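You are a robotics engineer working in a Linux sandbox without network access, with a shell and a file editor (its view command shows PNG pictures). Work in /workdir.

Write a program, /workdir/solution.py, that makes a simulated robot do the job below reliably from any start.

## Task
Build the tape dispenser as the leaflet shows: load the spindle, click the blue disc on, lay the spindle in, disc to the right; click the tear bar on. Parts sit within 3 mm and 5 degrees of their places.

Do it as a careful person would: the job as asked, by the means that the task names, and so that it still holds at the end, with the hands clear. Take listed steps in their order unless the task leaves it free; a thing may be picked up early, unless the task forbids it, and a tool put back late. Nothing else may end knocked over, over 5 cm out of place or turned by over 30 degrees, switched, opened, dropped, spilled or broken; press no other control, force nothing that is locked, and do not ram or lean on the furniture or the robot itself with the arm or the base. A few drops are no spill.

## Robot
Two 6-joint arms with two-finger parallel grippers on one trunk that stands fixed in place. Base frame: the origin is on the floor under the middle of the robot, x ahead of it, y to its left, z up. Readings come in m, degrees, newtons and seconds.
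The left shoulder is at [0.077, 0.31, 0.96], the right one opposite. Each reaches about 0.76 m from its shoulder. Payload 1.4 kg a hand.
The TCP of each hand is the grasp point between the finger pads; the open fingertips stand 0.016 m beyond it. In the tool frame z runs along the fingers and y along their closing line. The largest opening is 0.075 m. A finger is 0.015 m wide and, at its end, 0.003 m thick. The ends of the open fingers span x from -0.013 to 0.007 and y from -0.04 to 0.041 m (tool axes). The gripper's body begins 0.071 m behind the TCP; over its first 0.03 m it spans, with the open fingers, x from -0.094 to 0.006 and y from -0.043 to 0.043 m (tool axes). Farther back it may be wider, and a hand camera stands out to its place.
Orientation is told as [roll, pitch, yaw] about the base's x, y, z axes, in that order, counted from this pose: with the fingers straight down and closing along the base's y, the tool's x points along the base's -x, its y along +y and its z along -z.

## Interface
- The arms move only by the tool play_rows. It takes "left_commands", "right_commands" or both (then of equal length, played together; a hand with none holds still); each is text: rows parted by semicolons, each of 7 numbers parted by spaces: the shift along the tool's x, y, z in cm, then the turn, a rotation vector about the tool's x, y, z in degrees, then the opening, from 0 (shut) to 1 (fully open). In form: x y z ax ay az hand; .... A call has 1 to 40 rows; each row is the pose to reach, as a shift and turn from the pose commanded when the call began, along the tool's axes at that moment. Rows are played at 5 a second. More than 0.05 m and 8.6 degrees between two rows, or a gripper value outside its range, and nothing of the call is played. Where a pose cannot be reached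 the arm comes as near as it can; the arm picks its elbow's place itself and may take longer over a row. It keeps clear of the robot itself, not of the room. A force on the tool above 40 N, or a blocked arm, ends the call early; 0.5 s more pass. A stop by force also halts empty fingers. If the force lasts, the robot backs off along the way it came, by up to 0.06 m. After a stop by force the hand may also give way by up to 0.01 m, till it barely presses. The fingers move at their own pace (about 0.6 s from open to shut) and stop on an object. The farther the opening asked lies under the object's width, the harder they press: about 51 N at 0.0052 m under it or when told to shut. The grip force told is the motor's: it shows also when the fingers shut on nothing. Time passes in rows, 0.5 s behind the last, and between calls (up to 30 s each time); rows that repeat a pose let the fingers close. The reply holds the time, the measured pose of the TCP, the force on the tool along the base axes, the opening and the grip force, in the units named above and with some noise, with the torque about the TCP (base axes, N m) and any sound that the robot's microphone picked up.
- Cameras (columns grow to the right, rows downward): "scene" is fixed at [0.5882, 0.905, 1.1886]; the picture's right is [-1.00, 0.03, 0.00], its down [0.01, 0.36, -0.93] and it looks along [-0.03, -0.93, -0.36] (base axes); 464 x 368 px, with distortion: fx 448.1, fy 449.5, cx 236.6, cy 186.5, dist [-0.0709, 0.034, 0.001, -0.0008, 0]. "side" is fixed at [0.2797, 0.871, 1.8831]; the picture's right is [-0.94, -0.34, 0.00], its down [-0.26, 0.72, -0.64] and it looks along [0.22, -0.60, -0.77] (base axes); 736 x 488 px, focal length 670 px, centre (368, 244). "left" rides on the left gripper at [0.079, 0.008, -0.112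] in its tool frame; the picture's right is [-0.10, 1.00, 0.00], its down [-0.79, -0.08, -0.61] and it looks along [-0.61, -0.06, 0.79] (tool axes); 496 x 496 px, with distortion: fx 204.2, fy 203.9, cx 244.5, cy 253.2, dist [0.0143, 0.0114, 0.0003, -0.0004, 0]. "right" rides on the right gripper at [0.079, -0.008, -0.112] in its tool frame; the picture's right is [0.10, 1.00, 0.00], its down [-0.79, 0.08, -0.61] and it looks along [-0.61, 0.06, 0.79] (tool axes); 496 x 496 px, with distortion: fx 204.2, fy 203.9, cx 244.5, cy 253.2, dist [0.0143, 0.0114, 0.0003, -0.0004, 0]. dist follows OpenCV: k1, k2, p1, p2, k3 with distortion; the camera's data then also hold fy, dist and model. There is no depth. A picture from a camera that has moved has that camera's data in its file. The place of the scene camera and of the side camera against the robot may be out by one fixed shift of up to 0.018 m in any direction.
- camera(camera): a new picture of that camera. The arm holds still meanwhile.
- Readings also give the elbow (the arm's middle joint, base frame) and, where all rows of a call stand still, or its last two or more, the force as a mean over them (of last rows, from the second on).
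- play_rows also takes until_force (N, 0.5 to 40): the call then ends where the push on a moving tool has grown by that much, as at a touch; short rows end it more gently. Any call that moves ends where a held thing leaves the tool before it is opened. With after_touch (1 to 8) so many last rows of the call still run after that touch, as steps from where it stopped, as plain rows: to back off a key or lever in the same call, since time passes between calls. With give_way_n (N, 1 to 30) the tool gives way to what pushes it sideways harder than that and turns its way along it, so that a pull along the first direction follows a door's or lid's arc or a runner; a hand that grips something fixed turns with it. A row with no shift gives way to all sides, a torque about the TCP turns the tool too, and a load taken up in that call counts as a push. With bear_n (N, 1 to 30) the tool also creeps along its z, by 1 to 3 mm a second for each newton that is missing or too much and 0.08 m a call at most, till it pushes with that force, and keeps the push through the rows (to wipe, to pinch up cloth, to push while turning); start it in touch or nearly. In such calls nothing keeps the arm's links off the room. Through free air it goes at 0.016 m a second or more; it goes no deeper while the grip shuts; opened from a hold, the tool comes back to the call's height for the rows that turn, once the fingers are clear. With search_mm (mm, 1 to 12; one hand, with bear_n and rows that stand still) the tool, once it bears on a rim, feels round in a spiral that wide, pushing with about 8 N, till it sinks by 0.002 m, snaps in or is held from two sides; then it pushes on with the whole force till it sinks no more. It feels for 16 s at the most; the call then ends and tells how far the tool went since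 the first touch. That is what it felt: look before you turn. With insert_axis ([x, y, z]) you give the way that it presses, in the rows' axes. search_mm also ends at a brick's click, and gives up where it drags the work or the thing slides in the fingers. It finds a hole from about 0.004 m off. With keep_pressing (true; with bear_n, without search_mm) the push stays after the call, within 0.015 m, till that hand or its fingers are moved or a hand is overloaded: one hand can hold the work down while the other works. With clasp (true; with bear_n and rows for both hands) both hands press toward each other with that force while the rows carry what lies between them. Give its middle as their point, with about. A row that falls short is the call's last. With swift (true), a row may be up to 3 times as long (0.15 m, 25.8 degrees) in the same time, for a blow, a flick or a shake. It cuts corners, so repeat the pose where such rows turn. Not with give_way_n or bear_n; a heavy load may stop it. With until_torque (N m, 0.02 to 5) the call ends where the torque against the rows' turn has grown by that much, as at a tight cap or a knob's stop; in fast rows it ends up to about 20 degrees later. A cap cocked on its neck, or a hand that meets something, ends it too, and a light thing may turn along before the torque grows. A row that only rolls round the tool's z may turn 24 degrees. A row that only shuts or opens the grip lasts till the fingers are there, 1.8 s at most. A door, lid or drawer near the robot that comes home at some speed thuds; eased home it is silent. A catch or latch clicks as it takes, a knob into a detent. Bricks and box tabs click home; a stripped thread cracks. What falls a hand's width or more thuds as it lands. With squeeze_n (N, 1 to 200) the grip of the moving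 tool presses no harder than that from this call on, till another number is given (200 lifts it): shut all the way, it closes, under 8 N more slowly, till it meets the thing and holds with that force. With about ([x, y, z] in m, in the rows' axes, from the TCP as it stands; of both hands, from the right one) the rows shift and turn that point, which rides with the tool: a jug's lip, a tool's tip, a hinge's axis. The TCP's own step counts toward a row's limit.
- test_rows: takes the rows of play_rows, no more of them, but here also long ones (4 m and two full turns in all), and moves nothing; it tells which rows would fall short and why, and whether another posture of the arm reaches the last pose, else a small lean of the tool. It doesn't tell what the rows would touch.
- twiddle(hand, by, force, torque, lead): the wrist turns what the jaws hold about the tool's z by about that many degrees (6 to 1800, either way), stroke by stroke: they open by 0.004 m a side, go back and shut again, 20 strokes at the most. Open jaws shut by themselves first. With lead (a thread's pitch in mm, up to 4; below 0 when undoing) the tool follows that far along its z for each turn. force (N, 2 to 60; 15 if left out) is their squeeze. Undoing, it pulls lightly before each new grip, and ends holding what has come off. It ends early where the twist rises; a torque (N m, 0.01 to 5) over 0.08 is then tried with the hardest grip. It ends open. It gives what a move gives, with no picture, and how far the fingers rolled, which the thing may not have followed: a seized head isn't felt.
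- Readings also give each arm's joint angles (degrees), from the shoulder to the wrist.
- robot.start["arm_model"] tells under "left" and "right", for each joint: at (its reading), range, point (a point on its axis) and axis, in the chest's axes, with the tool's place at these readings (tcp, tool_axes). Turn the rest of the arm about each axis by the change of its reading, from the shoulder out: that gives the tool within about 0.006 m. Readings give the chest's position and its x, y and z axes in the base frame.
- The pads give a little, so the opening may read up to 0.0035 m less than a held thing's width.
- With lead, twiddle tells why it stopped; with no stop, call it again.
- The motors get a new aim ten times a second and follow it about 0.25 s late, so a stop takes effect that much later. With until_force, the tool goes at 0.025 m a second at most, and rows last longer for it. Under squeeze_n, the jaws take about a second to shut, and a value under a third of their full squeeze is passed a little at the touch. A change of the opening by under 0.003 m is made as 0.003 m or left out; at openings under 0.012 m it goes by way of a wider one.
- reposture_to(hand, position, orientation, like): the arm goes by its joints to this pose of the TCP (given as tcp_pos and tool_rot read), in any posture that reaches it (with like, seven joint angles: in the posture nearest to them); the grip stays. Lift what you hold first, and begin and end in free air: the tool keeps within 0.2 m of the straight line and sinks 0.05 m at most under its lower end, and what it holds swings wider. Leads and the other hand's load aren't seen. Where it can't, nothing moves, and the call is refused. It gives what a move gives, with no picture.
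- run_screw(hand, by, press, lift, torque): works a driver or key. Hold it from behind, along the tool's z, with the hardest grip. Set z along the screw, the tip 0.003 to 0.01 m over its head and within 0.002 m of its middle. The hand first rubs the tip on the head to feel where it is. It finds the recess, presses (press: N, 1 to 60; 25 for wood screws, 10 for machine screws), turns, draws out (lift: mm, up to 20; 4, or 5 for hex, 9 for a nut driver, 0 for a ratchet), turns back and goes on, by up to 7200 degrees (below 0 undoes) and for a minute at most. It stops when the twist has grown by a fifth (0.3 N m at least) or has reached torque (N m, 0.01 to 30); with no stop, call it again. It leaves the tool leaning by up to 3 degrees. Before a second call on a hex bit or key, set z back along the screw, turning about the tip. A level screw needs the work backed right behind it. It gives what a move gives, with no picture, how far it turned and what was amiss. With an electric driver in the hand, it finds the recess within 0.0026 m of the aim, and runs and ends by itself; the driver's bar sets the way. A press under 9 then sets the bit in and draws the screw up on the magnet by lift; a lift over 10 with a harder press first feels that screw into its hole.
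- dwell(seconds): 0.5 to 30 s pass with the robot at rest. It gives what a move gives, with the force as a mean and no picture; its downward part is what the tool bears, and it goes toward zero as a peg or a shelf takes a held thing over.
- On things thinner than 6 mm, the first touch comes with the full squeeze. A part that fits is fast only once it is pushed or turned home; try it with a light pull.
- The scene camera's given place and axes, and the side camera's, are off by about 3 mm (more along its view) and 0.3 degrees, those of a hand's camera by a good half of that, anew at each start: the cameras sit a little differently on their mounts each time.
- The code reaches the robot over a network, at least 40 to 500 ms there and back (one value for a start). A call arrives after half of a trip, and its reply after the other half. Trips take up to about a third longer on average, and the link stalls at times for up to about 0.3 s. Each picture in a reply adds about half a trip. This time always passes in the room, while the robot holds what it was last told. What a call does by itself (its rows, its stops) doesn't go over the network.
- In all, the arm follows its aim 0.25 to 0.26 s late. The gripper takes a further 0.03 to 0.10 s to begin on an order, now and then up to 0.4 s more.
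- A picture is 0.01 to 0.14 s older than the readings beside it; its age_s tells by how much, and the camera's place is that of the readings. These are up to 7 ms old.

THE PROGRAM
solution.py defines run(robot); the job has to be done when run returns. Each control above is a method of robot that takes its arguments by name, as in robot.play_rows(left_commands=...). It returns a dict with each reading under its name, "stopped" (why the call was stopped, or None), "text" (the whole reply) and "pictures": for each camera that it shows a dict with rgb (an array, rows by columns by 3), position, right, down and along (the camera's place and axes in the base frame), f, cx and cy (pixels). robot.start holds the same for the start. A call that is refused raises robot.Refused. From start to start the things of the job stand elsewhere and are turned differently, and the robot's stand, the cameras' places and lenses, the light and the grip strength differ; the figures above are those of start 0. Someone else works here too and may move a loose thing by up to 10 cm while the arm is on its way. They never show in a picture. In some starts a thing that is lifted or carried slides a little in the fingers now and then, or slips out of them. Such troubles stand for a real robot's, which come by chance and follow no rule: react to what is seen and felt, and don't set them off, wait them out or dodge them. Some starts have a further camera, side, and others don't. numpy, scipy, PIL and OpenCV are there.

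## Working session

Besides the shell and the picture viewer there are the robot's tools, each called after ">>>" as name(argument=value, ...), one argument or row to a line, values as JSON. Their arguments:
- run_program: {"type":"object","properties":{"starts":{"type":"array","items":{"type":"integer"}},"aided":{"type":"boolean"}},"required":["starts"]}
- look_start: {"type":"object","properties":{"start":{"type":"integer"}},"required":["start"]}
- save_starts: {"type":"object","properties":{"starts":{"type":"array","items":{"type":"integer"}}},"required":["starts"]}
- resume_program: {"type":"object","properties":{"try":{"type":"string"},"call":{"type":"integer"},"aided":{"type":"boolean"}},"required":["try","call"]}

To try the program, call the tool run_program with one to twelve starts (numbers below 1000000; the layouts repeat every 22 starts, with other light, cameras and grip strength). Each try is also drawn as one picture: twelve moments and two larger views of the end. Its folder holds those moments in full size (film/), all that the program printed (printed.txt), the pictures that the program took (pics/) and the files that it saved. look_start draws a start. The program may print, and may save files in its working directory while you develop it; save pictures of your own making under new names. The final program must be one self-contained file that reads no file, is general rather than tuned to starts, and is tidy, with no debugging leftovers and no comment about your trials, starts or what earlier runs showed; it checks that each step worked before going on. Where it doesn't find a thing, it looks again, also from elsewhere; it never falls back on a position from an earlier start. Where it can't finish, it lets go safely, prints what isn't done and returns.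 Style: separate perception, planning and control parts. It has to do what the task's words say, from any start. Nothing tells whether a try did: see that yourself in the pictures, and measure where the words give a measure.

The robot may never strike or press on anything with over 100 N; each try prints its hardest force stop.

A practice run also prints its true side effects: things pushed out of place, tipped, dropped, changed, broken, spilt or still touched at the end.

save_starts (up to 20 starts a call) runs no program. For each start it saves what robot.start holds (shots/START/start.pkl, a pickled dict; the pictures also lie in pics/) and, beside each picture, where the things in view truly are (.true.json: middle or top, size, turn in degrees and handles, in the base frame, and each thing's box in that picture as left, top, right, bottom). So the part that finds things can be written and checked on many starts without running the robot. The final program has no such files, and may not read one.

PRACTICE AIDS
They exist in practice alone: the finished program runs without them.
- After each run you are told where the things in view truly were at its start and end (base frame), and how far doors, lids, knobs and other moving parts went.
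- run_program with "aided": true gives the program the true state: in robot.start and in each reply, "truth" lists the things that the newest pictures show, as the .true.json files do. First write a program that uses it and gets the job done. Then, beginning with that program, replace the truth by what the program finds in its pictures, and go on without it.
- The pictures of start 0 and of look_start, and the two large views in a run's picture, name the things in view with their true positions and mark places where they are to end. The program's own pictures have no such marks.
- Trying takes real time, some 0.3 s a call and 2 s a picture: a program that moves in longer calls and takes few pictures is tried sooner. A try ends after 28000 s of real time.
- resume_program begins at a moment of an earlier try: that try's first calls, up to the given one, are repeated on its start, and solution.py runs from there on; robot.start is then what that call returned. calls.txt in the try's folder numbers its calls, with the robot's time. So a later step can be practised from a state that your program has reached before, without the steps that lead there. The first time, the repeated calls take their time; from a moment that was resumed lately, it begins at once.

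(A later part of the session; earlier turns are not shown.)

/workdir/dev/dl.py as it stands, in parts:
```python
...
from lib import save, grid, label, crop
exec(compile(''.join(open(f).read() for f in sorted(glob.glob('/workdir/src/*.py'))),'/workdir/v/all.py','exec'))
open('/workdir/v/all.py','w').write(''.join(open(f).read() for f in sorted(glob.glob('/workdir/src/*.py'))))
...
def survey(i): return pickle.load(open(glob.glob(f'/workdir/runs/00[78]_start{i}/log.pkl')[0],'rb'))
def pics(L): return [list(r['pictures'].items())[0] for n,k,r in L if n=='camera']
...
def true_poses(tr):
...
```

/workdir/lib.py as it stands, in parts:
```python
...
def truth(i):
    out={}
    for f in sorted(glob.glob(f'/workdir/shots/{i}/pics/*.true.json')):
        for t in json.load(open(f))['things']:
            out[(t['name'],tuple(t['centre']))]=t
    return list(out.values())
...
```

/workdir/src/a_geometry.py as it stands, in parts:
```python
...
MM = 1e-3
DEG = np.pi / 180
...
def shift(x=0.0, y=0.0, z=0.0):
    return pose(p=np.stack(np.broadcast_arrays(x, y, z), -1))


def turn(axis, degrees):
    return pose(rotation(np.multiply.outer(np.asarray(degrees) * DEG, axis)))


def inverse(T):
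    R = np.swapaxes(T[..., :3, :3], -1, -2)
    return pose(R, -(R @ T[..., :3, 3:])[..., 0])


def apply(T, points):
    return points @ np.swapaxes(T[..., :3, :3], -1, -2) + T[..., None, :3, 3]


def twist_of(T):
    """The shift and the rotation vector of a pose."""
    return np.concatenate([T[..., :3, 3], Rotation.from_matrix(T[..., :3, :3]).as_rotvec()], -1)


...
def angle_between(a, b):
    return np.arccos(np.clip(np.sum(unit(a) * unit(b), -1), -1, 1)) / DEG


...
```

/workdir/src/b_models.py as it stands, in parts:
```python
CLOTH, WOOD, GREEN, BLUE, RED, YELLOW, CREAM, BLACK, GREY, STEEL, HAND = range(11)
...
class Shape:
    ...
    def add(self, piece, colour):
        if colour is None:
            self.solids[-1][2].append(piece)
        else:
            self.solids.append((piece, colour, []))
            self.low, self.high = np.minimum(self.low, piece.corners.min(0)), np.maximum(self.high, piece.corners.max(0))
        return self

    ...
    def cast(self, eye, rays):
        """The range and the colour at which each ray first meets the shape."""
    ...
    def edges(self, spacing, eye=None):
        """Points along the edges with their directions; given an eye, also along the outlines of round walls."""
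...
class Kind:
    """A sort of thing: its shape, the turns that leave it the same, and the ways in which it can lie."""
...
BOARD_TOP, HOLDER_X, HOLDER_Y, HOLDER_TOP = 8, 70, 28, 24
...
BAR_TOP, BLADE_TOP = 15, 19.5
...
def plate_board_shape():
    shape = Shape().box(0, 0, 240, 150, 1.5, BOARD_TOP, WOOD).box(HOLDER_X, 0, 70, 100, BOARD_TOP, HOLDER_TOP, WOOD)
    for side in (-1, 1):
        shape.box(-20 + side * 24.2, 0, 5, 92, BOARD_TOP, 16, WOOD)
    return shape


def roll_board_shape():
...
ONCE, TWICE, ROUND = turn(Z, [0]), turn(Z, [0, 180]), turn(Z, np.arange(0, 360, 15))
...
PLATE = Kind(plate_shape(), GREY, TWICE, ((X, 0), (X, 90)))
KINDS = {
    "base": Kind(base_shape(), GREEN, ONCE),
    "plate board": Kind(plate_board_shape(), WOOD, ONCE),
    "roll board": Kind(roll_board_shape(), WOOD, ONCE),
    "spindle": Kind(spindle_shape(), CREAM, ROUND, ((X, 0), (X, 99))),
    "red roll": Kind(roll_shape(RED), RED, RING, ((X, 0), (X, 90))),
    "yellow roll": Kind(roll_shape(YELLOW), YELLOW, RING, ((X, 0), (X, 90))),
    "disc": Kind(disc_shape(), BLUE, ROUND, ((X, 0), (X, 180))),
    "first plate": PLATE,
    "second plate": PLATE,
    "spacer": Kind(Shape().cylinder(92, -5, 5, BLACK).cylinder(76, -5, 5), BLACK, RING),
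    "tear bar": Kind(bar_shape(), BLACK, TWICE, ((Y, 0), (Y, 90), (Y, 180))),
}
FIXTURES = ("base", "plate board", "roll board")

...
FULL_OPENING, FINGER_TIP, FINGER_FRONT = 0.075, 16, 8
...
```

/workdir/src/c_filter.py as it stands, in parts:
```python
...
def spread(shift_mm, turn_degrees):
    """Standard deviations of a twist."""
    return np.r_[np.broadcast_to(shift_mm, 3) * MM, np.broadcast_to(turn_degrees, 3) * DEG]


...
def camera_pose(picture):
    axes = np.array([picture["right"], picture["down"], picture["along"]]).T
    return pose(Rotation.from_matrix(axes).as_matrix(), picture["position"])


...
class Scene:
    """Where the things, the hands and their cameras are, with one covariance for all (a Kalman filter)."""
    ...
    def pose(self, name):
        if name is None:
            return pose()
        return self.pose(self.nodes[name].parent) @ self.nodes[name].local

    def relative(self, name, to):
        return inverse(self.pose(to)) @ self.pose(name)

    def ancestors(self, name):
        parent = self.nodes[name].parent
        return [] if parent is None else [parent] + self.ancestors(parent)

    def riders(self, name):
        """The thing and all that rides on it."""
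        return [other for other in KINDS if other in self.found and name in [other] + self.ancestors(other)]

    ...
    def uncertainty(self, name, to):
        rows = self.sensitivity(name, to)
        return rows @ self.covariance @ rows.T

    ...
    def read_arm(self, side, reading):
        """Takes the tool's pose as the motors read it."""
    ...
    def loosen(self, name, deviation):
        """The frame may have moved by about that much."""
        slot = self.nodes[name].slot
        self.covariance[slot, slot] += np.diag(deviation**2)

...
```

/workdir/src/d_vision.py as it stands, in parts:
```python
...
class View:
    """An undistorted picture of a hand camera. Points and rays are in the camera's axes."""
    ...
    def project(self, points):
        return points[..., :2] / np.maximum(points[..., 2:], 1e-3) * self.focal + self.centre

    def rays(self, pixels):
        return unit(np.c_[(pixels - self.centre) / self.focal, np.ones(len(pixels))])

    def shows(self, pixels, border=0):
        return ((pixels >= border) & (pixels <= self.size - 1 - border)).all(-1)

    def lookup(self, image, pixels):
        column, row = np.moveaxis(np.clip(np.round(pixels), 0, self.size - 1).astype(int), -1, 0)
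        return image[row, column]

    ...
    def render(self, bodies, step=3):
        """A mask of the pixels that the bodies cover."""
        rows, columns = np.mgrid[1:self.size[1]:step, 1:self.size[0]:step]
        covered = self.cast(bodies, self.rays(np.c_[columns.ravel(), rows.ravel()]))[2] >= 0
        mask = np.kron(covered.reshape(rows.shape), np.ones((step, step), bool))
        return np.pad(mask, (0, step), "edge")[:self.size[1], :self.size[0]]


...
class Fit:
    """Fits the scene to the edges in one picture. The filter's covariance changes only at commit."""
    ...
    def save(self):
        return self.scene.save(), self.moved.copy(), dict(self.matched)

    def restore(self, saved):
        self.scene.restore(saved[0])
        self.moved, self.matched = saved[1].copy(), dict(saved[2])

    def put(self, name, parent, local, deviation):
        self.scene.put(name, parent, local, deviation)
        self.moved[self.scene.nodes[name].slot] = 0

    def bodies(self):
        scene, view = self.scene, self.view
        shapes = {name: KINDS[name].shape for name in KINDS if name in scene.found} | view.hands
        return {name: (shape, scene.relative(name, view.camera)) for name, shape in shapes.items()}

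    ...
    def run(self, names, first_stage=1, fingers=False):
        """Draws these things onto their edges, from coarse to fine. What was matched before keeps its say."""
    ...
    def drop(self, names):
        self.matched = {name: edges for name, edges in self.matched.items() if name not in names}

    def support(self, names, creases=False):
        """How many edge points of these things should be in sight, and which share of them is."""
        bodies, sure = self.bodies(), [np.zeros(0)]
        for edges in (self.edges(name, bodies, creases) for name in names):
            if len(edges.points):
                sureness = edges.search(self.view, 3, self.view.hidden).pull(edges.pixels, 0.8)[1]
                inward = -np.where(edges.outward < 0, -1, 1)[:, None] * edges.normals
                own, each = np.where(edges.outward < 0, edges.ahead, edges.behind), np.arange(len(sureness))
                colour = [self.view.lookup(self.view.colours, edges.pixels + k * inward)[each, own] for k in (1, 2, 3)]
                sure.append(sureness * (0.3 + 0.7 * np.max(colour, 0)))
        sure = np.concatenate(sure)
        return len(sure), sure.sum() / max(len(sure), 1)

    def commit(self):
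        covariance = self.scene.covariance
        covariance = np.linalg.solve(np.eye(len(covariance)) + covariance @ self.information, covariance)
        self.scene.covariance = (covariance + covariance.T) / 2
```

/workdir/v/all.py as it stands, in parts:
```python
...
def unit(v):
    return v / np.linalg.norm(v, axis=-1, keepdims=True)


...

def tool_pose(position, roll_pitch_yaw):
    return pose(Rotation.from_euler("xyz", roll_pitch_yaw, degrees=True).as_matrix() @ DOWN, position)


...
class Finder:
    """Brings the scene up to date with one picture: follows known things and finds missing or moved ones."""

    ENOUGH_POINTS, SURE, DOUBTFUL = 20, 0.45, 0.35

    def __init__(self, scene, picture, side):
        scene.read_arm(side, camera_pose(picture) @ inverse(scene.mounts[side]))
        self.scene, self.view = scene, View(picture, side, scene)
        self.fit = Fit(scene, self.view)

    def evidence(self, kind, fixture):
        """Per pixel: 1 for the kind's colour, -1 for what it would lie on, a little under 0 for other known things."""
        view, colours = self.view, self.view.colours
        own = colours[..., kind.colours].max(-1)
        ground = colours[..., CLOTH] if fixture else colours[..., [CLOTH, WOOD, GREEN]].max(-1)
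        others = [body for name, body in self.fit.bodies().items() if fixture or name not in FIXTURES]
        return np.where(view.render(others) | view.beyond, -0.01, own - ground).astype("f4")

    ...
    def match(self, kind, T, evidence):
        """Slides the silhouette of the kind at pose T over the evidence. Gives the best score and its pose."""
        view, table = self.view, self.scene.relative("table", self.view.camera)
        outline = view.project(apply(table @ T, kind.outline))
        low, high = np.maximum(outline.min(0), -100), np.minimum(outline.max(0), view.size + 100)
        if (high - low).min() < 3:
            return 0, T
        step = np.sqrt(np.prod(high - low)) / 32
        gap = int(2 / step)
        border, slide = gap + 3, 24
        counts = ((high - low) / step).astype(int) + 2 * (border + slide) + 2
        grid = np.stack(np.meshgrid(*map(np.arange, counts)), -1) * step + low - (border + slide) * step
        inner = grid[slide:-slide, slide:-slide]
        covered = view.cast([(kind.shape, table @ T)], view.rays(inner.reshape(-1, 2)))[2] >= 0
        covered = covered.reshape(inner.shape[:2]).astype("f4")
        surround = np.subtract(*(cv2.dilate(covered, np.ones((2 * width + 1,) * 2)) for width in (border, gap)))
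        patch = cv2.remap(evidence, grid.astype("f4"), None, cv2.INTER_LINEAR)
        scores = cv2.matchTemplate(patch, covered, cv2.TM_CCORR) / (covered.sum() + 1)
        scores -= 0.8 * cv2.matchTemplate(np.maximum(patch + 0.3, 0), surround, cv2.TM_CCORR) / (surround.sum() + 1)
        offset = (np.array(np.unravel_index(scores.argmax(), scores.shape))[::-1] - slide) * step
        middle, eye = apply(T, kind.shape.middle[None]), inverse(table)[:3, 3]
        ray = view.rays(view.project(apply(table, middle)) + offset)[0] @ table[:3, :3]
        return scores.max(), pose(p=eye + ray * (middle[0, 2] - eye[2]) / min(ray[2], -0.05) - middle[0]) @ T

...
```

View /workdir/v/a.png

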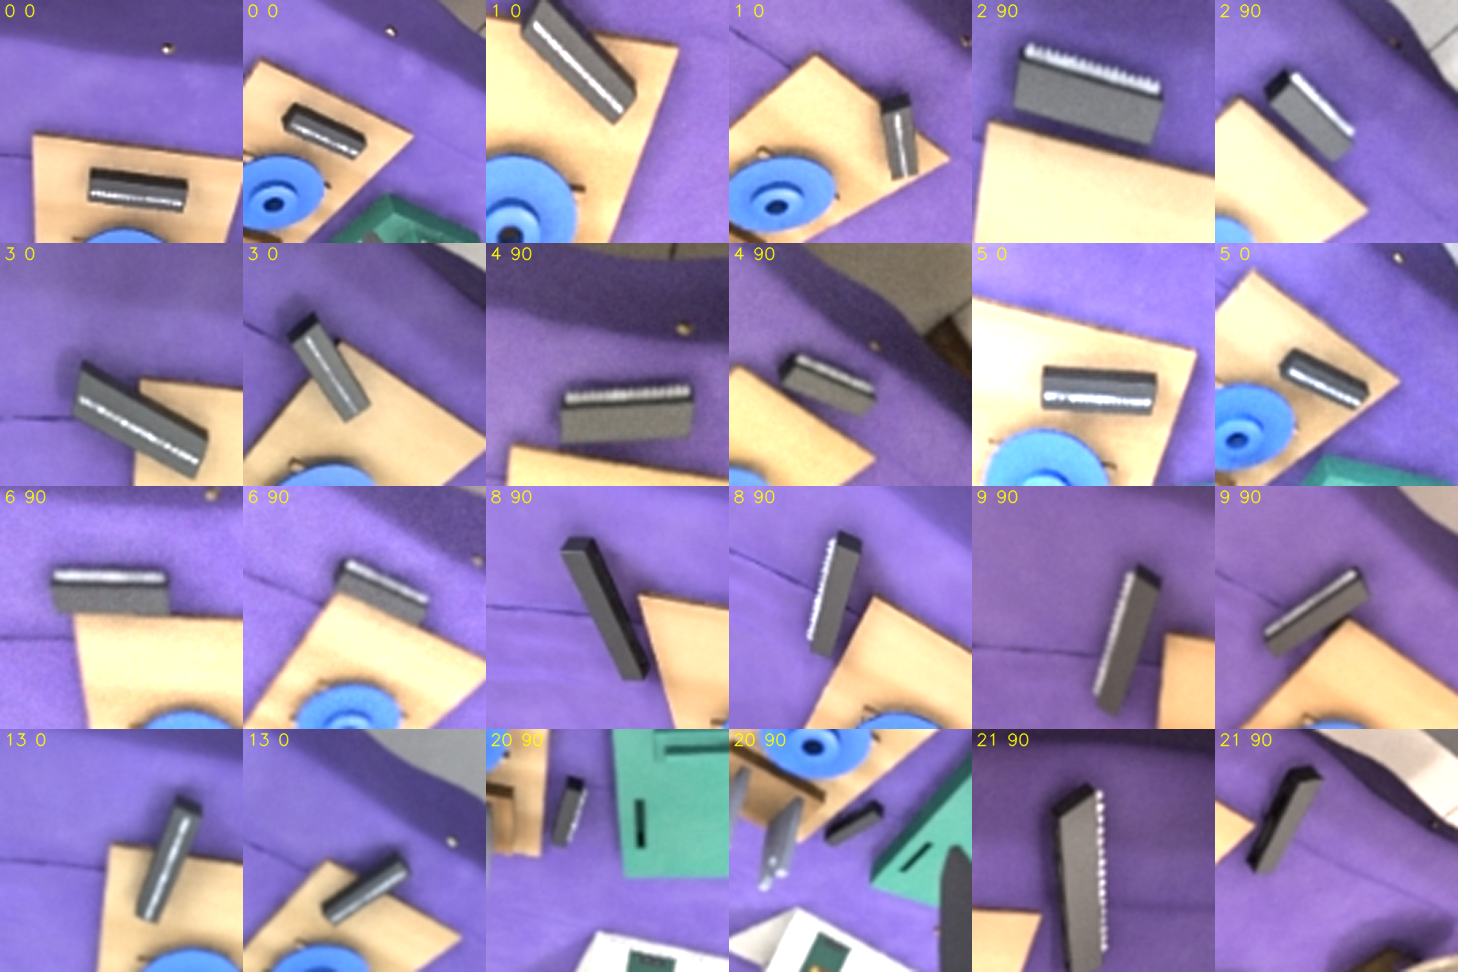

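```bash
cd /workdir/dev; export OMP_NUM_THREADS=1 OPENBLAS_NUM_THREADS=1; cat > /workdir/src/e_finder.py <<'EOF'


WORK_AREA = (0.17, 0.68), (-0.56, 0.56)


class Guesser:
    """Suggests poses on the table for one kind of thing from the colours in a picture."""

    def __init__(self, view, table, kind, fixture, others):
        self.view, self.table, self.kind, self.fixture = view, table, kind, fixture
        own = view.colours[..., kind.colours].max(-1)
        ground = view.colours[..., [CLOTH] if fixture else [CLOTH, WOOD, GREEN]].max(-1)
        # 1 for the kind's colour, -1 for what it would lie on, a little under 0 for other known things
        self.evidence = np.where(view.render(others) | view.beyond, -0.01, own - ground).astype("f4")

    def spots(self, count):
        """Where the kind's colour gathers in a patch of about its size."""
        view, kind, radius = self.view, self.kind, self.kind.shape.radius
        spots = np.stack(np.meshgrid(*(np.arange(*span, radius / 6) for span in WORK_AREA), [0]), -1).reshape(-1, 3)
        spokes = turn(Z, np.arange(0, 360, 22.5))[:, :3, 0]

        def share(mask, *radii):
            ring = np.concatenate([spokes * radius * r for r in radii]) + apply(kind.rests[0], kind.shape.middle)
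            pixels = view.project(apply(self.table, spots[:, None] + ring))
            return (view.lookup(cv2.GaussianBlur(mask.astype("f4"), (0, 0), 1.5), pixels) * view.shows(pixels)).mean(1)

        score = share(self.evidence > 0.3, 0.15, 0.35, 0.5, 0.65) * share(self.evidence < 0, 1.1, 1.3, 1.6) ** 4
        for _ in range(count):
            if score.max() > 0.01:
                yield (best := spots[score.argmax()])
                score[np.linalg.norm(spots - best, axis=1) < 1.2 * radius] = 0

    def match(self, T):
        """Slides the silhouette of the kind at pose T over the evidence. Gives the best score and its pose."""
        view, table, shape = self.view, self.table, self.kind.shape
        outline = view.project(apply(table @ T, self.kind.outline))
        low, high = np.maximum(outline.min(0), -100), np.minimum(outline.max(0), view.size + 100)
        if (high - low).min() < 3:
            return 0, T
        step = np.sqrt(np.prod(high - low)) / 32
        gap = int(2 / step)
        border, slide = gap + 3, 24
        counts = ((high - low) / step).astype(int) + 2 * (border + slide) + 2
        grid = np.stack(np.meshgrid(*map(np.arange, counts)), -1) * step + low - (border + slide) * step
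        inner = grid[slide:-slide, slide:-slide]
        covered = view.cast([(shape, table @ T)], view.rays(inner.reshape(-1, 2)))[2] >= 0
        covered = covered.reshape(inner.shape[:2]).astype("f4")
        surround = np.subtract(*(cv2.dilate(covered, np.ones((2 * width + 1,) * 2)) for width in (border, gap)))
        patch = cv2.remap(self.evidence, grid.astype("f4"), None, cv2.INTER_LINEAR)
        scores = cv2.matchTemplate(patch, covered, cv2.TM_CCORR) / (covered.sum() + 1)
        scores -= 0.8 * cv2.matchTemplate(np.maximum(patch + 0.3, 0), surround, cv2.TM_CCORR) / (surround.sum() + 1)
        offset = (np.array(np.unravel_index(scores.argmax(), scores.shape))[::-1] - slide) * step
        middle, eye = apply(T, shape.middle[None]), inverse(table)[:3, 3]
        ray = view.rays(view.project(apply(table, middle)) + offset)[0] @ table[:3, :3]
        return scores.max(), pose(p=eye + ray * (middle[0, 2] - eye[2]) / min(ray[2], -0.05) - middle[0]) @ T

    def poses(self, spot):
        """The resting poses near a spot whose silhouettes fit best."""
        kind, rated, best = self.kind, [], []
        for rest in kind.rests:
            span = 360 / len(kind.symmetry) if abs(rest[2, 2]) > 0.99 else 360
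            turns = pose(p=spot + (not self.fixture) * BOARD_TOP * MM * Z) @ turn(Z, np.arange(0, span, 15)) @ rest
            rough = sorted(map(self.match, turns), key=lambda item: -item[0])
            rated += [self.match(T) for _, T in rough[:12 if self.fixture else 4]]
        rated.sort(key=lambda item: -item[0])
        for score, T in rated:
            inside = all(low < x < high for x, (low, high) in zip(T[:2, 3], WORK_AREA))
            if inside and score > max(0.1, 0.6 * rated[0][0]) and not any(self.alike(T, other) for other in best):
                best.append(T)
        return best[:4]

    def alike(self, a, b):
        gap = twist_of(inverse(a) @ b @ self.kind.symmetry)
        near = np.linalg.norm(gap[:, :3], axis=1) < max(0.02, self.kind.shape.radius / 3)
        return (near & (np.linalg.norm(gap[:, 3:], axis=1) < 25 * DEG)).any()


class Look:
    """Brings the scene up to date with one picture: follows known things and finds missing or moved ones."""

    ENOUGH_POINTS, DOUBTFUL = 20, 0.33

    def __init__(self, scene, picture, side):
        scene.read_arm(side, camera_pose(picture) @ inverse(scene.mounts[side]))
        self.scene, self.view = scene, View(picture, side, scene)
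        self.fit, self.seen, self.missed = Fit(scene, self.view), set(), set()
        self.fingers = scene.opening[side] > FULL_OPENING - MM

    def update(self, wanted):
        """Afterwards, seen and missed hold the things that were and weren't where the scene has them."""
        scene, fit, start = self.scene, self.fit, self.fit.save()
        self.align(scene.known())
        doubtful = [name for name in scene.known() if self.doubted(name)]
        if doubtful:
            fit.restore(start)
            self.align([name for name in scene.known() if name not in doubtful])
        for name in sorted(doubtful, key=lambda name: len(scene.ancestors(name))):
            if self.doubted(name) and not self.follow(name) and not (name in wanted and self.relocate(name)):
                self.missed.add(name)
        for name in KINDS:
            if name in wanted and name not in scene.found:
                self.relocate(name)
        if "tear bar" in set(wanted) & scene.found - self.missed and scene.nodes["tear bar"].parent == "table":
            self.find_blade()
        fit.drop(self.missed)
        fit.run([name for name in scene.known() if name not in self.missed], 2, self.fingers)
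        fit.commit()
        self.seen = {name for name, edges in fit.matched.items() if len(edges.points) >= self.ENOUGH_POINTS}
        return self

    def align(self, names):
        def vague(name):
            T = self.scene.relative(name, self.view.camera)
            blur = np.sqrt(np.trace(self.scene.uncertainty(name, self.view.camera)[:3, :3])) / np.linalg.norm(T[:3, 3])
            return blur > 0.025 and self.view.shows(self.view.project(T[:3, 3]))

        self.fit.run(names, 0 if any(map(vague, names)) else 1, self.fingers)

    def doubted(self, name):
        support = self.fit.support([name])
        return len(support) >= self.ENOUGH_POINTS and support.mean() < self.DOUBTFUL

    def sure(self, name):
        """Grey and black things need more proof than coloured ones, since much else looks like them."""
        support = self.fit.support([name])
        needed = 0.5 if name in FIXTURES or KINDS[name].colours[0] in (BLACK, GREY, CREAM) else 0.38
        return len(support) >= self.ENOUGH_POINTS and support.sum() > needed * (len(support) + 5)

    def merit(self, name):
        return np.sum(self.fit.support(self.scene.riders(name), creases=True) - 0.3)

    def slack(self, name, T, shift_mm, turn_degrees):
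        """How far a thing at pose T may be off. The boards and the base stay flat on the table."""
        if name not in FIXTURES:
            return spread(shift_mm, turn_degrees)
        return np.kron(np.eye(2), np.abs(T[:3, :3].T)) @ spread((shift_mm, shift_mm, 0.2), (0.05, 0.05, turn_degrees))

    def follow(self, name):
        """Tries whether the thing has only shifted a little."""
        scene, fit, before = self.scene, self.fit, self.fit.save()
        for stage, size in ((1, 5), (0, 15)):
            scene.loosen(name, self.slack(name, scene.pose(name), size, size))
            fit.run(scene.riders(name), stage)
            if self.sure(name):
                return True
            fit.restore(before)
        return False

    def relocate(self, name):
        """Tries the thing wherever the colours suggest and keeps the best sure pose."""
        scene, fit, before, fixture = self.scene, self.fit, self.fit.save(), name in FIXTURES
        group = [name] + scene.riders(name)
        others = [body for other, body in fit.bodies().items() if other not in group and (fixture or other not in FIXTURES)]
        guesser = Guesser(self.view, scene.relative("table", self.view.camera), KINDS[name], fixture, others)
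        fit.drop(group)
        fresh, best = fit.save(), (0, before)
        for spot in guesser.spots(2 if fixture else 4):
            for T in guesser.poses(spot):
                fit.restore(fresh)
                fit.put(name, "table", T, self.slack(name, T, 20, 10))
                if name == "plate board":
                    self.fill_holder()
                fit.run(scene.riders(name), 0 if fixture else 1)
                if self.sure(name) and not self.taken(name) and (merit := self.merit(name)) > best[0]:
                    best = merit, fit.save()
        fit.restore(best[1])
        return best[1] is not before

    def taken(self, name):
        """Whether the thing would stand in the air, or in the place of another."""
        scene, T = self.scene, self.scene.relative(name, "table")
        middle = apply(T, KINDS[name].shape.middle)
        rivals = [other for other in scene.known() if other != name and (other in FIXTURES) == (name in FIXTURES)
                  and scene.nodes[other].parent == "table"]
        gaps = [np.linalg.norm(apply(scene.relative(other, "table"), KINDS[other].shape.middle) - middle) for other in rivals]
        return abs(apply(T, KINDS[name].outline)[:, 2].min() - 0.012) > 0.035 or min(gaps, default=1) < 0.012

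    def fill_holder(self):
        for name, side in zip(PLATES, (1, -1)):
            if name not in self.scene.found:
                self.fit.put(name, "plate board", shift(HOLDER_X * MM, side * HOLDER_Y * MM, BOARD_TOP * MM), spread(0.5, 1))

    def glint(self):
        """How much brighter the tear bar is where its blade should be. A hidden blade counts a little."""
        bodies = self.fit.bodies()
        corners = self.view.project(apply(bodies["tear bar"][1], KINDS["tear bar"].outline))
        grid = np.stack(np.meshgrid(*np.linspace(corners.min(0), corners.max(0), 60).T), -1).reshape(-1, 2)
        _, colours, owners = self.view.cast(list(bodies.values()), self.view.rays(grid))
        own = (owners == list(bodies).index("tear bar")) & self.view.shows(grid)
        light = np.log(self.view.lookup(self.view.rgb, grid).min(1).clip(0) + 6)
        blade, body = light[own & (colours == STEEL)], light[own & (colours == BLACK)]
        return blade.mean() - np.percentile(body, 70) if len(blade) > 0.03 * len(body) > 0 else 0.15

    def find_blade(self):
        """The bar's outline is nearly the same on each long side, so the blade has to tell how it lies."""
        scene, fit, name = self.scene, self.fit, "tear bar"
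        if len(fit.support([name])) < 2 * self.ENOUGH_POINTS:
            return
        start, centre = fit.save(), shift(z=BAR_TOP / 2 * MM)
        best = self.glint() + 0.1, start
        for T in scene.nodes[name].local @ centre @ turn(Y, [90, -90, 180]) @ inverse(centre):
            fit.restore(start)
            fit.put(name, "table", T, spread(4, 5))
            fit.run([name])
            if T[2, 2] > -0.5 and self.sure(name) and (glint := self.glint()) > best[0]:
                best = glint, fit.save()
        fit.restore(best[1])
EOF
python - <<'EOF'
def sub(f,a,b):
    p='/workdir/src/'+f; s=open(p).read(); assert a in s,a; open(p,'w').write(s.replace(a,b))
sub('a_geometry.py','''def apply(T, points):
    return points @''','''def apply(T, points):
    if np.ndim(points) == 1:
        return T[..., :3, :3] @ points + T[..., :3, 3]
    return points @''')
sub('b_models.py','FIXTURES = ("base", "plate board", "roll board")','FIXTURES, PLATES = ("base", "plate board", "roll board"), ("first plate", "second plate")')
sub('b_models.py','''    "plate board": Kind(plate_board_shape(), WOOD, ONCE),
    "roll board": Kind(roll_board_shape(), WOOD, ONCE),
''','')
sub('b_models.py','''    "first plate": PLATE,''','''    "roll board": Kind(roll_board_shape(), WOOD, ONCE),
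    "plate board": Kind(plate_board_shape(), WOOD, ONCE),
    "first plate": PLATE,''')
sub('b_models.py','((Y, 0), (Y, 90), (Y, 180))','((Y, 0), (Y, 90))')
sub('c_filter.py','''    def riders(self, name):
        """The thing and all that rides on it."""
        return [other for other in KINDS if other in self.found and name in [other] + self.ancestors(other)]''','''    def known(self):
        return [name for name in KINDS if name in self.found]

    def riders(self, name):
        """The thing and all that rides on it."""
        return [other for other in self.known() if name in [other] + self.ancestors(other)]''')
sub('d_vision.py','''        """How many edge points of these things should be in sight, and which share of them is."""''','''        """For each edge point of these things that should be in sight, how surely it is there."""''')
sub('d_vision.py','''        sure = np.concatenate(sure)
        return len(sure), sure.sum() / max(len(sure), 1)''','''        return np.concatenate(sure)''')
sub('d_vision.py','for name in KINDS if name in scene.found}','for name in scene.known()}')
EOF
cat > t3.py <<'EOF'
from dl import *
def err(sc,n,TP):
    T=sc.pose(n); G,tilt=TP[n]; k=KINDS[n]; m=np.r_[k.shape.middle,1]
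    if n=='tear bar': m=np.array([0,0,.0075,1])
    if n=='base': m[2]=0
    return (T@m-G@m)[:3]*1000
for i in map(int,sys.argv[1:]):
    L=survey(i); sc=Scene(L[0][2]); TP=true_poses(lib.truth(i)); out='%2d '%i
    for j,(side,p) in enumerate(pics(L)):
        t=time.time(); was=set(sc.found); F=Look(sc,p,side).update([n for n in KINDS if n not in PLATES and (j or n not in('plate board','tear bar'))])
        out+='%.1fs%s%s '%(time.time()-t,''.join('-'+n[:3] for n in F.missed),''.join('+'+n[:3] for n in sc.found-was) if j>1 else '')
    E={n:err(sc,n,TP) for n in sc.found if n in TP and n not in PLATES}; m=np.median(list(E.values()),0)
    print(out,'|',m.round(0),' '.join('%s %.0f'%(n[:3],np.linalg.norm(E[n]-m)) if n in E else n.upper() for n in KINDS if n not in PLATES and n in TP),'| tilt',' '.join('%s %.0f/%.0f'%(n[:3],angle_between(sc.pose(n)[:3,2],Z),TP[n][1]) for n in sc.known() if n in TP and abs((angle_between(sc.pose(n)[:3,2],Z)+5)%180-5-TP[n][1])>2),
      'yaw',' '.join('%.1f'%(twist_of(inverse(TP[n][0])@sc.pose(n))[5]/DEG) for n in FIXTURES if n in TP and n in sc.found))
EOF
python t3.py 0 1 2 3 4 5 6 7 8 9 10 > /tmp/a.txt & python t3.py 11 12 13 14 15 16 17 18 19 20 21 > /tmp/b.txt; wait; cat /tmp/a.txt /tmp/b.txt | cut -c1-300
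```

```text
 0 2.0s 1.5s 0.3s 0.3s 0.4s 0.2s 0.3s 0.4s  | [ -5. -10.  -3.] bas 2 spi 1 red 3 yel 3 dis 3 rol 1 pla 4 spa 1 tea 4 | tilt tea 4/0 yaw -0.5 -0.6 -0.6
 1 1.8s 1.3s 0.8s-sec 0.5s-spa 0.3s 0.2s 0.2s 0.2s  | [ -0. -15.   0.] bas 1 spi 1 red 3 yel 2 dis 2 rol 1 pla 2 spa 1 tea 2 | tilt  yaw -0.2 0.2 0.3
 2 1.9s 1.2s 0.5s-sec 0.4s 0.2s 0.2s 0.2s 0.2s  | [ 1. -6. -1.] bas 3 spi 2 red 4 yel 3 dis 6 rol 1 pla 6 spa 1 tea 7 | tilt  yaw -1.1 -0.9 -1.3
 3 1.9s 1.3s 0.3s 0.7s-spa 0.3s 0.2s 0.2s 0.2s  | [-4.  9. -2.] bas 1 spi 1 red 3 yel 1 dis 3 rol 1 pla 3 spa 1 tea 5 | tilt  yaw 0.5 0.4 0.4
 4 1.6s 1.2s 0.2s 0.5s-spa 1.2s 0.2s 0.3s 0.2s  | [ 1. -1. -1.] bas 2 spi 1 red 3 yel 4 dis 4 rol 1 pla 4 spa 2 tea 20 | tilt tea 83/90 yaw -1.2 -0.8 -0.7
 5 1.8s 1.7s 0.3s 0.2s 0.3s 0.2s 0.3s 0.3s  | [ 2.  6. -2.] bas 1 spi 1 red 2 yel 2 dis 2 rol 1 pla 2 spa 1 tea 1 | tilt  yaw 0.7 0.2 0.3
 6 1.6s 1.1s 0.3s 0.4s 0.4s+spa 0.3s 0.3s 0.2s  | [ 5.  8. -1.] bas 1 spi 2 red 3 yel 3 dis 3 rol 2 pla 3 spa 2 tea 4 | tilt  yaw 0.9 0.4 0.8
 7 1.6s 1.3s 0.7s 0.3s 0.7s-sec+spa 0.2s 0.3s 0.2s  | [ 4.  3. -2.] bas 0 spi 1 red 1 yel 2 dis 2 rol 1 pla 2 spa 1 tea 3 | tilt red 15/12 yaw -0.2 -0.4 0.0
 8 2.2s 1.4s 0.2s 0.2s 0.2s 0.2s 0.2s 0.3s  | [ 2. -1. -2.] bas 1 spi 2 red 2 yel 2 dis 2 rol 1 pla 2 spa 0 tea 3 | tilt  yaw -0.5 -0.3 -0.2
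 9 2.1s 1.4s 0.5s-fir 0.3s 0.3s 0.2s 0.3s 0.2s  | [ 0. -5. -2.] bas 2 spi 3 red 4 yel 4 dis 5 rol 2 pla 5 spa 2 tea 7 | tilt tea 114/90 yaw -1.0 -1.0 -1.0
10 1.7s 0.9s 0.5s+pla+fir+sec 0.2s 0.3s 0.2s 0.4s 0.2s  | [ 3. -3. -1.] bas 2 spi 2 red 3 yel 5 dis 6 rol 2 pla 5 spa 2 tea 4 | tilt tea 2/0 yaw 0.9 0.9 0.9
11 1.9s 1.8s 0.3s 0.7s-spa 0.3s 0.2s 0.3s 0.2s  | [ 1. -8. -3.] bas 3 spi 1 red 3 yel 3 dis 6 rol 1 pla 6 spa 1 tea 6 | tilt  yaw -1.0 -0.8 -0.5
12 2.2s 1.2s 0.3s 0.2s 0.2s 0.4s 0.3s 0.3s  | [ 3.  1. -0.] bas 1 spi 1 red 1 yel 1 dis 2 rol 1 spa 1 tea 2 | tilt  yaw 0.3 0.6
13 1.8s 1.1s 0.3s 0.6s 0.4s+spa 0.2s 0.3s 0.3s  | [-0.  8. -2.] bas 3 spi 1 red 3 yel 4 dis 5 rol 2 pla 5 spa 2 tea 6 | tilt tea 3/0 yaw 1.1 0.8 0.9
14 1.7s 1.6s 0.3s 0.3s 0.5s+spa 0.2s 0.3s 0.2s  | [ 3.  5. -2.] bas 1 spi 1 red 2 yel 2 dis 3 rol 1 pla 2 spa 1 tea 4 | tilt tea 71/0 yaw 0.5 0.3 0.5
15 2.0s 1.5s 0.3s 0.4s 0.3s 0.2s 0.2s 0.2s  | [ 0. -4. -2.] bas 0 spi 2 red 2 yel 2 dis 2 rol 1 pla 2 spa 0 tea 2 | tilt tea 9/12 yaw 0.6 0.4 0.5
16 1.7s 1.5s 0.2s 0.2s 0.2s 0.3s 0.3s 0.3s  | [ 8. -1. -1.] bas 0 spi 1 red 2 yel 1 dis 1 rol 0 pla 2 spa 1 tea 2 | tilt  yaw -0.5 -0.4 -0.0
17 1.8s 1.3s 0.3s 0.7s-red 0.4s 0.2s 0.3s 0.2s  | [ 8. -9. -2.] bas 1 spi 1 red 1 yel 1 dis 1 rol 0 pla 1 spa 1 tea 1 | tilt tea 94/0 yaw 0.4 -0.1 0.0
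18 1.6s 1.3s 0.4s 0.4s 0.4s+spa 0.2s 0.4s 0.3s  | [-0.  9. -2.] bas 2 spi 1 red 2 yel 3 dis 3 rol 2 pla 3 spa 1 tea 4 | tilt tea 4/0 yaw 0.4 0.4 0.5
19 2.1s 1.9s 0.2s 0.4s 0.3s 0.2s 0.3s 0.2s  | [-8. -7. -2.] bas 1 spi 2 red 4 yel 1 dis 3 rol 2 pla 3 spa 0 tea 5 | tilt  yaw -0.2 -0.5 -0.7
20 1.8s 1.6s 0.3s 0.3s 0.3s 0.2s 0.5s 0.5s  | [ 8. -1. -0.] bas 1 spi 1 red 1 yel 1 dis 1 rol 0 pla 1 spa 1 tea 6 | tilt  yaw -0.5 -0.1 0.0
21 1.7s 1.4s 0.5s+red 0.5s-spa 0.2s 0.2s 0.2s 0.2s  | [-5. -3. -2.] bas 2 spi 2 red 2 yel 4 dis 5 rol 1 pla 4 spa 1 tea 4 | tilt tea 85/90 yaw -0.6 -0.8 -0.7
```

```bash
cd /workdir/dev; export OMP_NUM_THREADS=1 OPENBLAS_NUM_THREADS=1; cat > ed.py <<'EOF'
import glob
def sub(f,a,b,n=1):
    p=glob.glob('/workdir/src/'+f+'*')[0]; s=open(p).read(); assert a in s,a; assert n==0 or s.count(a)==n,(s.count(a),a); open(p,'w').write(s.replace(a,b))
def between(f,a,b,new):
    p=glob.glob('/workdir/src/'+f+'*')[0]; s=open(p).read(); i=s.index(a); j=s.index(b,i+1) if b else len(s); open(p,'w').write(s[:i]+new+s[j:])
EOF
python - <<'EOF'
from ed import *
between('e','        start, centre = fit.save()',None,'''        start, centre = fit.save(), shift(z=BAR_TOP / 2 * MM)
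        best, now = (self.glint() + 0.1, start), scene.nodes[name].local @ centre
        level = pose(frame(now[:3, 1], Z, (1, 2)), now[:3, 3])
        for T in level @ turn(Y, [0, 90, -90]) @ inverse(centre):
            fit.restore(start)
            fit.put(name, "table", T, spread(4, (6, 2.5, 6)))
            fit.run([name])
            if self.sure(name) and (glint := self.glint()) > best[0]:
                best = glint, fit.save()
        fit.restore(best[1])
''')
sub('a','''def tool_pose(''','''def frame(first, second, axes):
    """The rotation whose two named axes point along the first direction and as near the second as can be."""
    a, b = axes
    R = np.zeros(np.broadcast_shapes(np.shape(first), np.shape(second)) + (3,))
    R[..., a] = unit(first)
    R[..., b] = unit(second - np.sum(second * R[..., a], -1, keepdims=True) * R[..., a])
    R[..., 3 - a - b] = np.cross(R[..., (4 - a - b) % 3], R[..., (5 - a - b) % 3])
    return R


def tool_pose(''')
sub('e','''                fit.put(name, "table", T, self.slack(name, T, 20, 10))''','''                fit.put(name, "table", T, self.slack(name, T, 20, 6))''')
EOF
cat > t9.py <<'EOF'
from dl import *
ims=[]
for i in map(int,sys.argv[1:]):
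    L=survey(i); sc=Scene(L[0][2]); TP=true_poses(lib.truth(i)); out='%2d '%i
    for j,(side,p) in enumerate(pics(L)):
        F=Look(sc,p,side).update([n for n in KINDS if n not in PLATES and (j or n not in('plate board','tear bar'))])
        if 'tear bar' in F.seen:
            out+=' %d:%.0f(%.2f,%d)'%(j,angle_between(sc.pose('tear bar')[:3,2],Z),F.glint(),len(F.fit.support(['tear bar'])))
    print(out,TP['tear bar'][1])
EOF
python t9.py 0 1 2 3 4 5 6 7 8 9 10 > /tmp/a.txt & python t9.py 11 12 13 14 15 16 17 18 19 20 21 > /tmp/b.txt; wait; cat /tmp/a.txt /tmp/b.txt | cut -c1-300
```

```text
 0  1:1(0.55,22) 3:2(0.54,33) 4:1(0.66,32) 6:0(0.59,44) 7:2(0.72,56) 0
 1  1:1(0.65,28) 2:1(0.39,22) 3:1(0.52,40) 4:1(0.42,33) 0
 2  1:89(0.13,31) 2:89(0.17,19) 3:90(0.21,35) 4:91(-0.64,19) 90
 3  1:1(0.50,36) 3:1(0.27,47) 0
 4  1:92(-0.31,34) 2:92(-0.18,24) 3:92(0.15,39) 4:84(0.17,31) 90
 5  1:94(0.15,32) 2:94(-0.36,27) 3:92(0.15,26) 4:92(-0.27,39) 7:0(0.78,44) 0
 6  1:88(0.15,32) 2:88(-0.25,26) 3:90(0.23,21) 4:89(0.27,29) 7:89(0.41,34) 90
 7  1:6(0.45,50) 3:8(0.33,34) 10
 8  1:89(0.15,36) 3:87(0.16,35) 7:89(0.15,38) 90
 9  1:91(0.53,32) 2:93(0.15,18) 3:93(0.27,27) 4:92(0.15,16) 7:93(0.35,36) 90
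10  1:92(0.15,29) 3:93(0.09,31) 4:94(0.15,30) 6:93(-0.06,35) 7:94(-0.33,24) 0
11  1:3(0.53,35) 3:10(0.49,36) 7:10(0.55,21) 12
12  1:2(0.58,32) 2:2(0.16,19) 3:6(0.66,33) 4:9(0.39,28) 6:10(0.59,30) 7:10(0.74,50) 10
13  1:0(0.51,38) 2:2(0.53,19) 3:2(0.39,32) 4:0(0.50,32) 6:0(0.51,29) 7:2(0.65,50) 0
14  1:93(-1.00,22) 3:93(-0.67,20) 4:96(-0.27,34) 6:97(-0.30,36) 7:98(0.15,24) 0
15  1:89(0.15,32) 3:7(0.40,35) 12
16  1:7(0.67,33) 2:9(0.44,22) 3:9(0.55,28) 4:11(0.31,37) 6:10(0.56,46) 7:10(0.60,33) 11
17  1:81(0.05,38) 2:82(-0.17,34) 3:82(-0.06,37) 0
18  1:85(0.15,37) 3:85(0.15,35) 4:86(0.13,27) 6:1(0.57,31) 7:1(0.70,44) 0
19  3:5(0.31,38) 11
20  1:86(0.24,34) 3:84(0.15,33) 4:85(0.13,28) 6:85(0.27,25) 7:84(0.12,73) 90
21  1:89(0.21,50) 2:89(0.36,23) 3:89(0.15,26) 90
```

```bash
cd /workdir/dev; export OMP_NUM_THREADS=1 OPENBLAS_NUM_THREADS=1; python - <<'EOF'
from ed import *
sub('e','''        if len(fit.support([name])) < 2 * self.ENOUGH_POINTS:
            return
''','''        if len(fit.support([name])) < self.ENOUGH_POINTS or self.glint() > 0.25:
            return
''')
sub('e','best, now = (self.glint() + 0.1, start)','best, now = (self.glint() + 0.06, start)')
EOF
python t9.py 0 1 2 3 4 5 6 7 8 9 10 > /tmp/a.txt & python t9.py 11 12 13 14 15 16 17 18 19 20 21 > /tmp/b.txt; wait; cat /tmp/a.txt /tmp/b.txt | cut -c1-300
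```

```text
 0  1:1(0.55,22) 3:2(0.54,33) 4:1(0.66,32) 6:0(0.59,44) 7:2(0.72,56) 0
 1  1:1(0.65,28) 2:1(0.39,22) 3:1(0.52,33) 4:1(0.43,33) 0
 2  1:89(0.13,31) 2:89(0.17,19) 3:90(0.21,35) 4:91(-0.64,19) 90
 3  1:1(0.50,36) 3:1(0.27,47) 0
 4  1:92(-0.31,34) 2:92(-0.18,24) 3:92(0.15,39) 4:84(0.17,31) 90
 5  1:3(0.64,32) 2:3(0.40,22) 3:3(0.69,32) 4:2(0.58,40) 7:1(0.78,39) 0
 6  1:90(0.21,22) 3:92(0.26,21) 4:91(0.29,29) 7:90(0.42,38) 90
 7  1:6(0.45,50) 3:8(0.33,34) 10
 8  1:89(0.15,36) 3:90(0.46,34) 7:89(0.15,38) 90
 9  1:91(0.53,32) 2:93(0.15,18) 3:93(0.27,27) 4:92(0.15,16) 7:93(0.35,36) 90
10  1:6(0.57,27) 3:2(0.61,29) 4:2(0.43,32) 6:2(0.52,34) 7:2(0.57,23) 0
11  1:3(0.53,35) 3:10(0.49,36) 7:10(0.55,21) 12
12  1:2(0.58,32) 2:2(0.16,19) 3:6(0.66,33) 4:9(0.39,28) 6:10(0.59,30) 7:10(0.74,50) 10
13  1:0(0.51,38) 2:2(0.53,19) 3:2(0.39,32) 4:0(0.50,32) 6:0(0.51,29) 7:2(0.65,50) 0
14  1:93(-1.00,22) 3:1(0.37,29) 4:1(0.81,34) 6:1(0.49,37) 7:0(0.31,23) 0
15  1:2(0.70,27) 3:7(0.46,34) 12
16  1:7(0.67,33) 2:9(0.44,22) 3:9(0.55,28) 4:11(0.31,37) 6:10(0.56,46) 7:10(0.60,33) 11
17  1:4(0.54,31) 2:3(0.48,22) 3:2(0.40,32) 0
18  1:3(0.53,30) 2:1(0.74,21) 3:1(0.45,35) 4:1(0.95,34) 6:0(0.59,41) 7:0(0.70,44) 0
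19  3:5(0.31,38) 11
20  1:86(0.24,34) 3:84(0.15,33) 4:91(0.19,26) 6:91(0.24,36) 7:87(0.05,76) 90
21  1:89(0.21,50) 2:89(0.36,23) 3:89(0.15,26) 90
```

```bash
cd /workdir/dev; export OMP_NUM_THREADS=1 OPENBLAS_NUM_THREADS=1; ls ../runs; cat > k1.py <<'EOF'
from dl import *
for run in ('006_start3','006_start5'):
    L=pickle.load(open(f'/workdir/runs/{run}/log.pkl','rb'))
    import collections; print(run,collections.Counter(l[0] for l in L))
    for l in L[:6]: print(l[0],str(l[1])[:150])
    r=[l for l in L if l[0]=='play_rows'][3][2]; print(r['text']); print(r.keys())
    break
EOF
python k1.py
```

```text
003_start1
004_start0
005_start2
006_start3
006_start5
007_start0
007_start1
007_start10
007_start11
007_start2
007_start3
007_start4
007_start5
007_start6
007_start7
007_start8
007_start9
008_start12
008_start13
008_start14
008_start15
008_start16
008_start17
008_start18
008_start19
008_start20
008_start21
006_start3 Counter({'right': 105, 'left': 105})
right [ 0.42  0.31  1.5   1.08 -0.02  0.06]
right [ 0.47  0.31  1.5   1.08 -0.02  0.06]
right [ 0.42  0.31  1.5   1.08 -0.02  0.06]
right [ 0.36  0.31  1.5   1.08 -0.02  0.06]
right [ 0.42  0.31  1.5   1.08 -0.02  0.06]
right [ 0.42  0.31  1.5   1.08 -0.02  0.06]Traceback (most recent call last):
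  File "/workdir/dev/k1.py", line 6, in <module>
    r=[l for l in L if l[0]=='play_rows'][3][2]; print(r['text']); print(r.keys())
      ~~~~~~~~~~~~~~~~~~~~~~~~~~~~~~~~~~~^^^
IndexError: list index out of range
```

```bash
cd /workdir/dev; export OMP_NUM_THREADS=1 OPENBLAS_NUM_THREADS=1; cat > k1.py <<'EOF'
from dl import *
for run in ('006_start3','006_start5'):
    L=pickle.load(open(f'/workdir/runs/{run}/log.pkl','rb'))
    if run[-1]=='3': print([type(x) for x in L[3]]); print(L[3])
EOF
python k1.py; ls ../runs/006_start3; cat ../ex3.py | head -70; python - <<'EOF'
import pickle
L=pickle.load(open('/workdir/runs/007_start0/log.pkl','rb')); print(L[1][2]['text']); print(L[1][2].keys())
EOF
```

```text
[<class 'str'>, <class 'numpy.ndarray'>, <class 'dict'>, <class 'NoneType'>]
('right', array([ 0.36,  0.31,  1.5 ,  1.08, -0.02,  0.06]), {'stopped': None, 'time_s': 7.4, 'left_tcp_pos': [0.2977, 0.1508, 0.9832], 'left_tool_rot': [-0.7, -0.3, -0.5], 'left_contact_force': [0.0, 0.1, -0.7], 'left_mean force': [-0.28, 0.01, -0.02], 'left_torque': [0.01, 0.01, 0.03], 'left_opening': 0.075, 'left_gripper_force': 0.1, 'left_joint angles': [27.7, 9.7, 0.0, 93.3, 76.5, 89.5, 27.2], 'left_elbow': [0.117, 0.2702, 1.2199], 'right_tcp_pos': [0.4049, -0.1689, 0.9696], 'right_tool_rot': [-0.1, -14.6, 16.8], 'right_contact_force': [3.1, 1.3, 0.1], 'right_mean force': [2.91, 1.24, 0.98], 'right_torque': [-0.05, 0.04, -0.06], 'right_opening': 0.075, 'right_gripper_force': 0.1, 'right_joint angles': [20.9, 17.4, 0.0, 86.0, 62.1, 91.1, 3.9], 'right_elbow': [0.152, -0.2652, 1.2122], "right joints allow a turn about the tool's z of": [120.0, -120.0], 'chest position': [-0.0, -0.0001, 0.9599], 'chest axes': [[1.0, 0.0, 0.0], [0.0, 1.0, 0.0], [0.0, 0.0, 1.0]], 'pictures': {}}, None)
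calls.txt
film
film.png
log.pkl
pics
printed.txt
shot_000_right.pkl
shot_001_right.pkl
shot_002_right.pkl
shot_003_right.pkl
shot_004_right.pkl
shot_005_right.pkl
shot_006_right.pkl
shot_007_right.pkl
shot_008_right.pkl
shot_009_right.pkl
shot_010_right.pkl
shot_011_right.pkl
shot_012_right.pkl
shot_013_right.pkl
shot_014_right.pkl
shot_015_right.pkl
shot_016_right.pkl
shot_017_right.pkl
shot_018_right.pkl
shot_019_right.pkl
shot_020_right.pkl
shot_021_right.pkl
shot_022_right.pkl
shot_023_right.pkl
shot_024_right.pkl
shot_025_right.pkl
shot_026_right.pkl
shot_027_left.pkl
shot_028_left.pkl
shot_029_left.pkl
shot_030_left.pkl
shot_031_left.pkl
shot_032_left.pkl
shot_033_left.pkl
shot_034_left.pkl
shot_035_left.pkl
shot_036_left.pkl
shot_037_left.pkl
shot_038_left.pkl
shot_039_left.pkl
shot_040_left.pkl
shot_041_left.pkl
shot_042_left.pkl
shot_043_left.pkl
shot_044_left.pkl
shot_045_left.pkl
shot_046_left.pkl
shot_047_left.pkl
shot_048_left.pkl
shot_049_left.pkl
shot_050_left.pkl
shot_051_left.pkl
shot_052_left.pkl
shot_053_left.pkl
solution.py
LOG=[]
def run(robot):
    rng=np.random.default_rng(int(robot.start['left_tcp_pos'][0]*1e4))
    for side,sg in (('right',-1),('left',1)):
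        a=Arm(robot,side); k=AK(robot.start,side); home=a.cmd.copy()
        def goq(q,pic=False,hold=2,**kw):
            rep=a.go(k.fk(q),hold=hold,**kw); n=None
            if pic: n=N[0]; shot(robot,side)
            LOG.append((side,q.copy(),{x:y for x,y in rep.items() if x not in('truth','text')},n))
        q0=k.ik(pose(rpy([0,-15,-sg*20]),[0.40,sg*0.15,0.97])); goq(q0,True)
        for j in range(6):
            for d in (3,0,-3,0):
                q=q0.copy(); q[j]+=np.radians(d); goq(q,d==0)
            for d in (0.1,0.2,0.4,0.2,0,-0.3,-0.6,-1,-1.5,-2,-2.5):
                q=q0.copy(); q[j]+=np.radians(d); goq(q)
        n=0
        while n<14:
            G=pose(rpy([rng.uniform(-20,20),rng.uniform(-50,5),-sg*rng.uniform(-40,80)]),[rng.uniform(0.3,0.55),sg*rng.uniform(0.0,0.3),rng.uniform(0.95,1.0)]); q=k.ik(G)
            if np.abs(k.fk(q)-G).max()>1e-6 or (q<k.LIM[:,0]+0.15).any() or (q>k.LIM[:,1]-0.15).any() or q[2]<0.6: continue
            goq(q,True); n+=1
        a.go(home)
    pickle.dump(LOG,open('log.pkl','wb'))
time_s: 2.4
left_tcp_pos: [0.2581, 0.2196, 1.0697]
left_tool_rot: [-0.1, -24.4, -1.0]
left_contact_force: [3.1, -0.5, 3.9]
left_torque: [-0.03, 0.09, -0.02]
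left_opening: 0.0749
left_gripper_force: 0.1
left_joint angles: [25.1, -20.5, 0.0, 100.8, 77.1, 99.6, 22.1]
left_elbow: [-0.006, 0.331, 1.2069]
right_tcp_pos: [0.2574, -0.2205, 1.0691]
right_tool_rot: [-0.1, -24.0, 1.0]
right_contact_force: [1.6, 0.0, 2.7]
right_torque: [0.0, 0.05, 0.08]
right_opening: 0.0749
right_gripper_force: 0.1
right_joint angles: [25.0, -20.4, 0.0, 100.8, 77.5, 99.6, 22.1]
right_elbow: [-0.0051, -0.33, 1.207]
left joints allow a turn about the tool's z of: [160.0, -100.0]
right joints allow a turn about the tool's z of: [100.0, -160.0]
chest position: [-0.0, -0.0003, 0.96]
chest axes: [[1.0, 0.0, 0.0], [0.0, 1.0, 0.0], [0.0, 0.0, 1.0]]
dict_keys(['stopped', 'text', 'time_s', 'left_tcp_pos', 'left_tool_rot', 'left_contact_force', 'left_torque', 'left_opening', 'left_gripper_force', 'left_joint angles', 'left_elbow', 'right_tcp_pos', 'right_tool_rot', 'right_contact_force', 'right_torque', 'right_opening', 'right_gripper_force', 'right_joint angles', 'right_elbow', "left joints allow a turn about the tool's z of", "right joints allow a turn about the tool's z of", 'chest position', 'chest axes', 'truth', 'pictures'])
```

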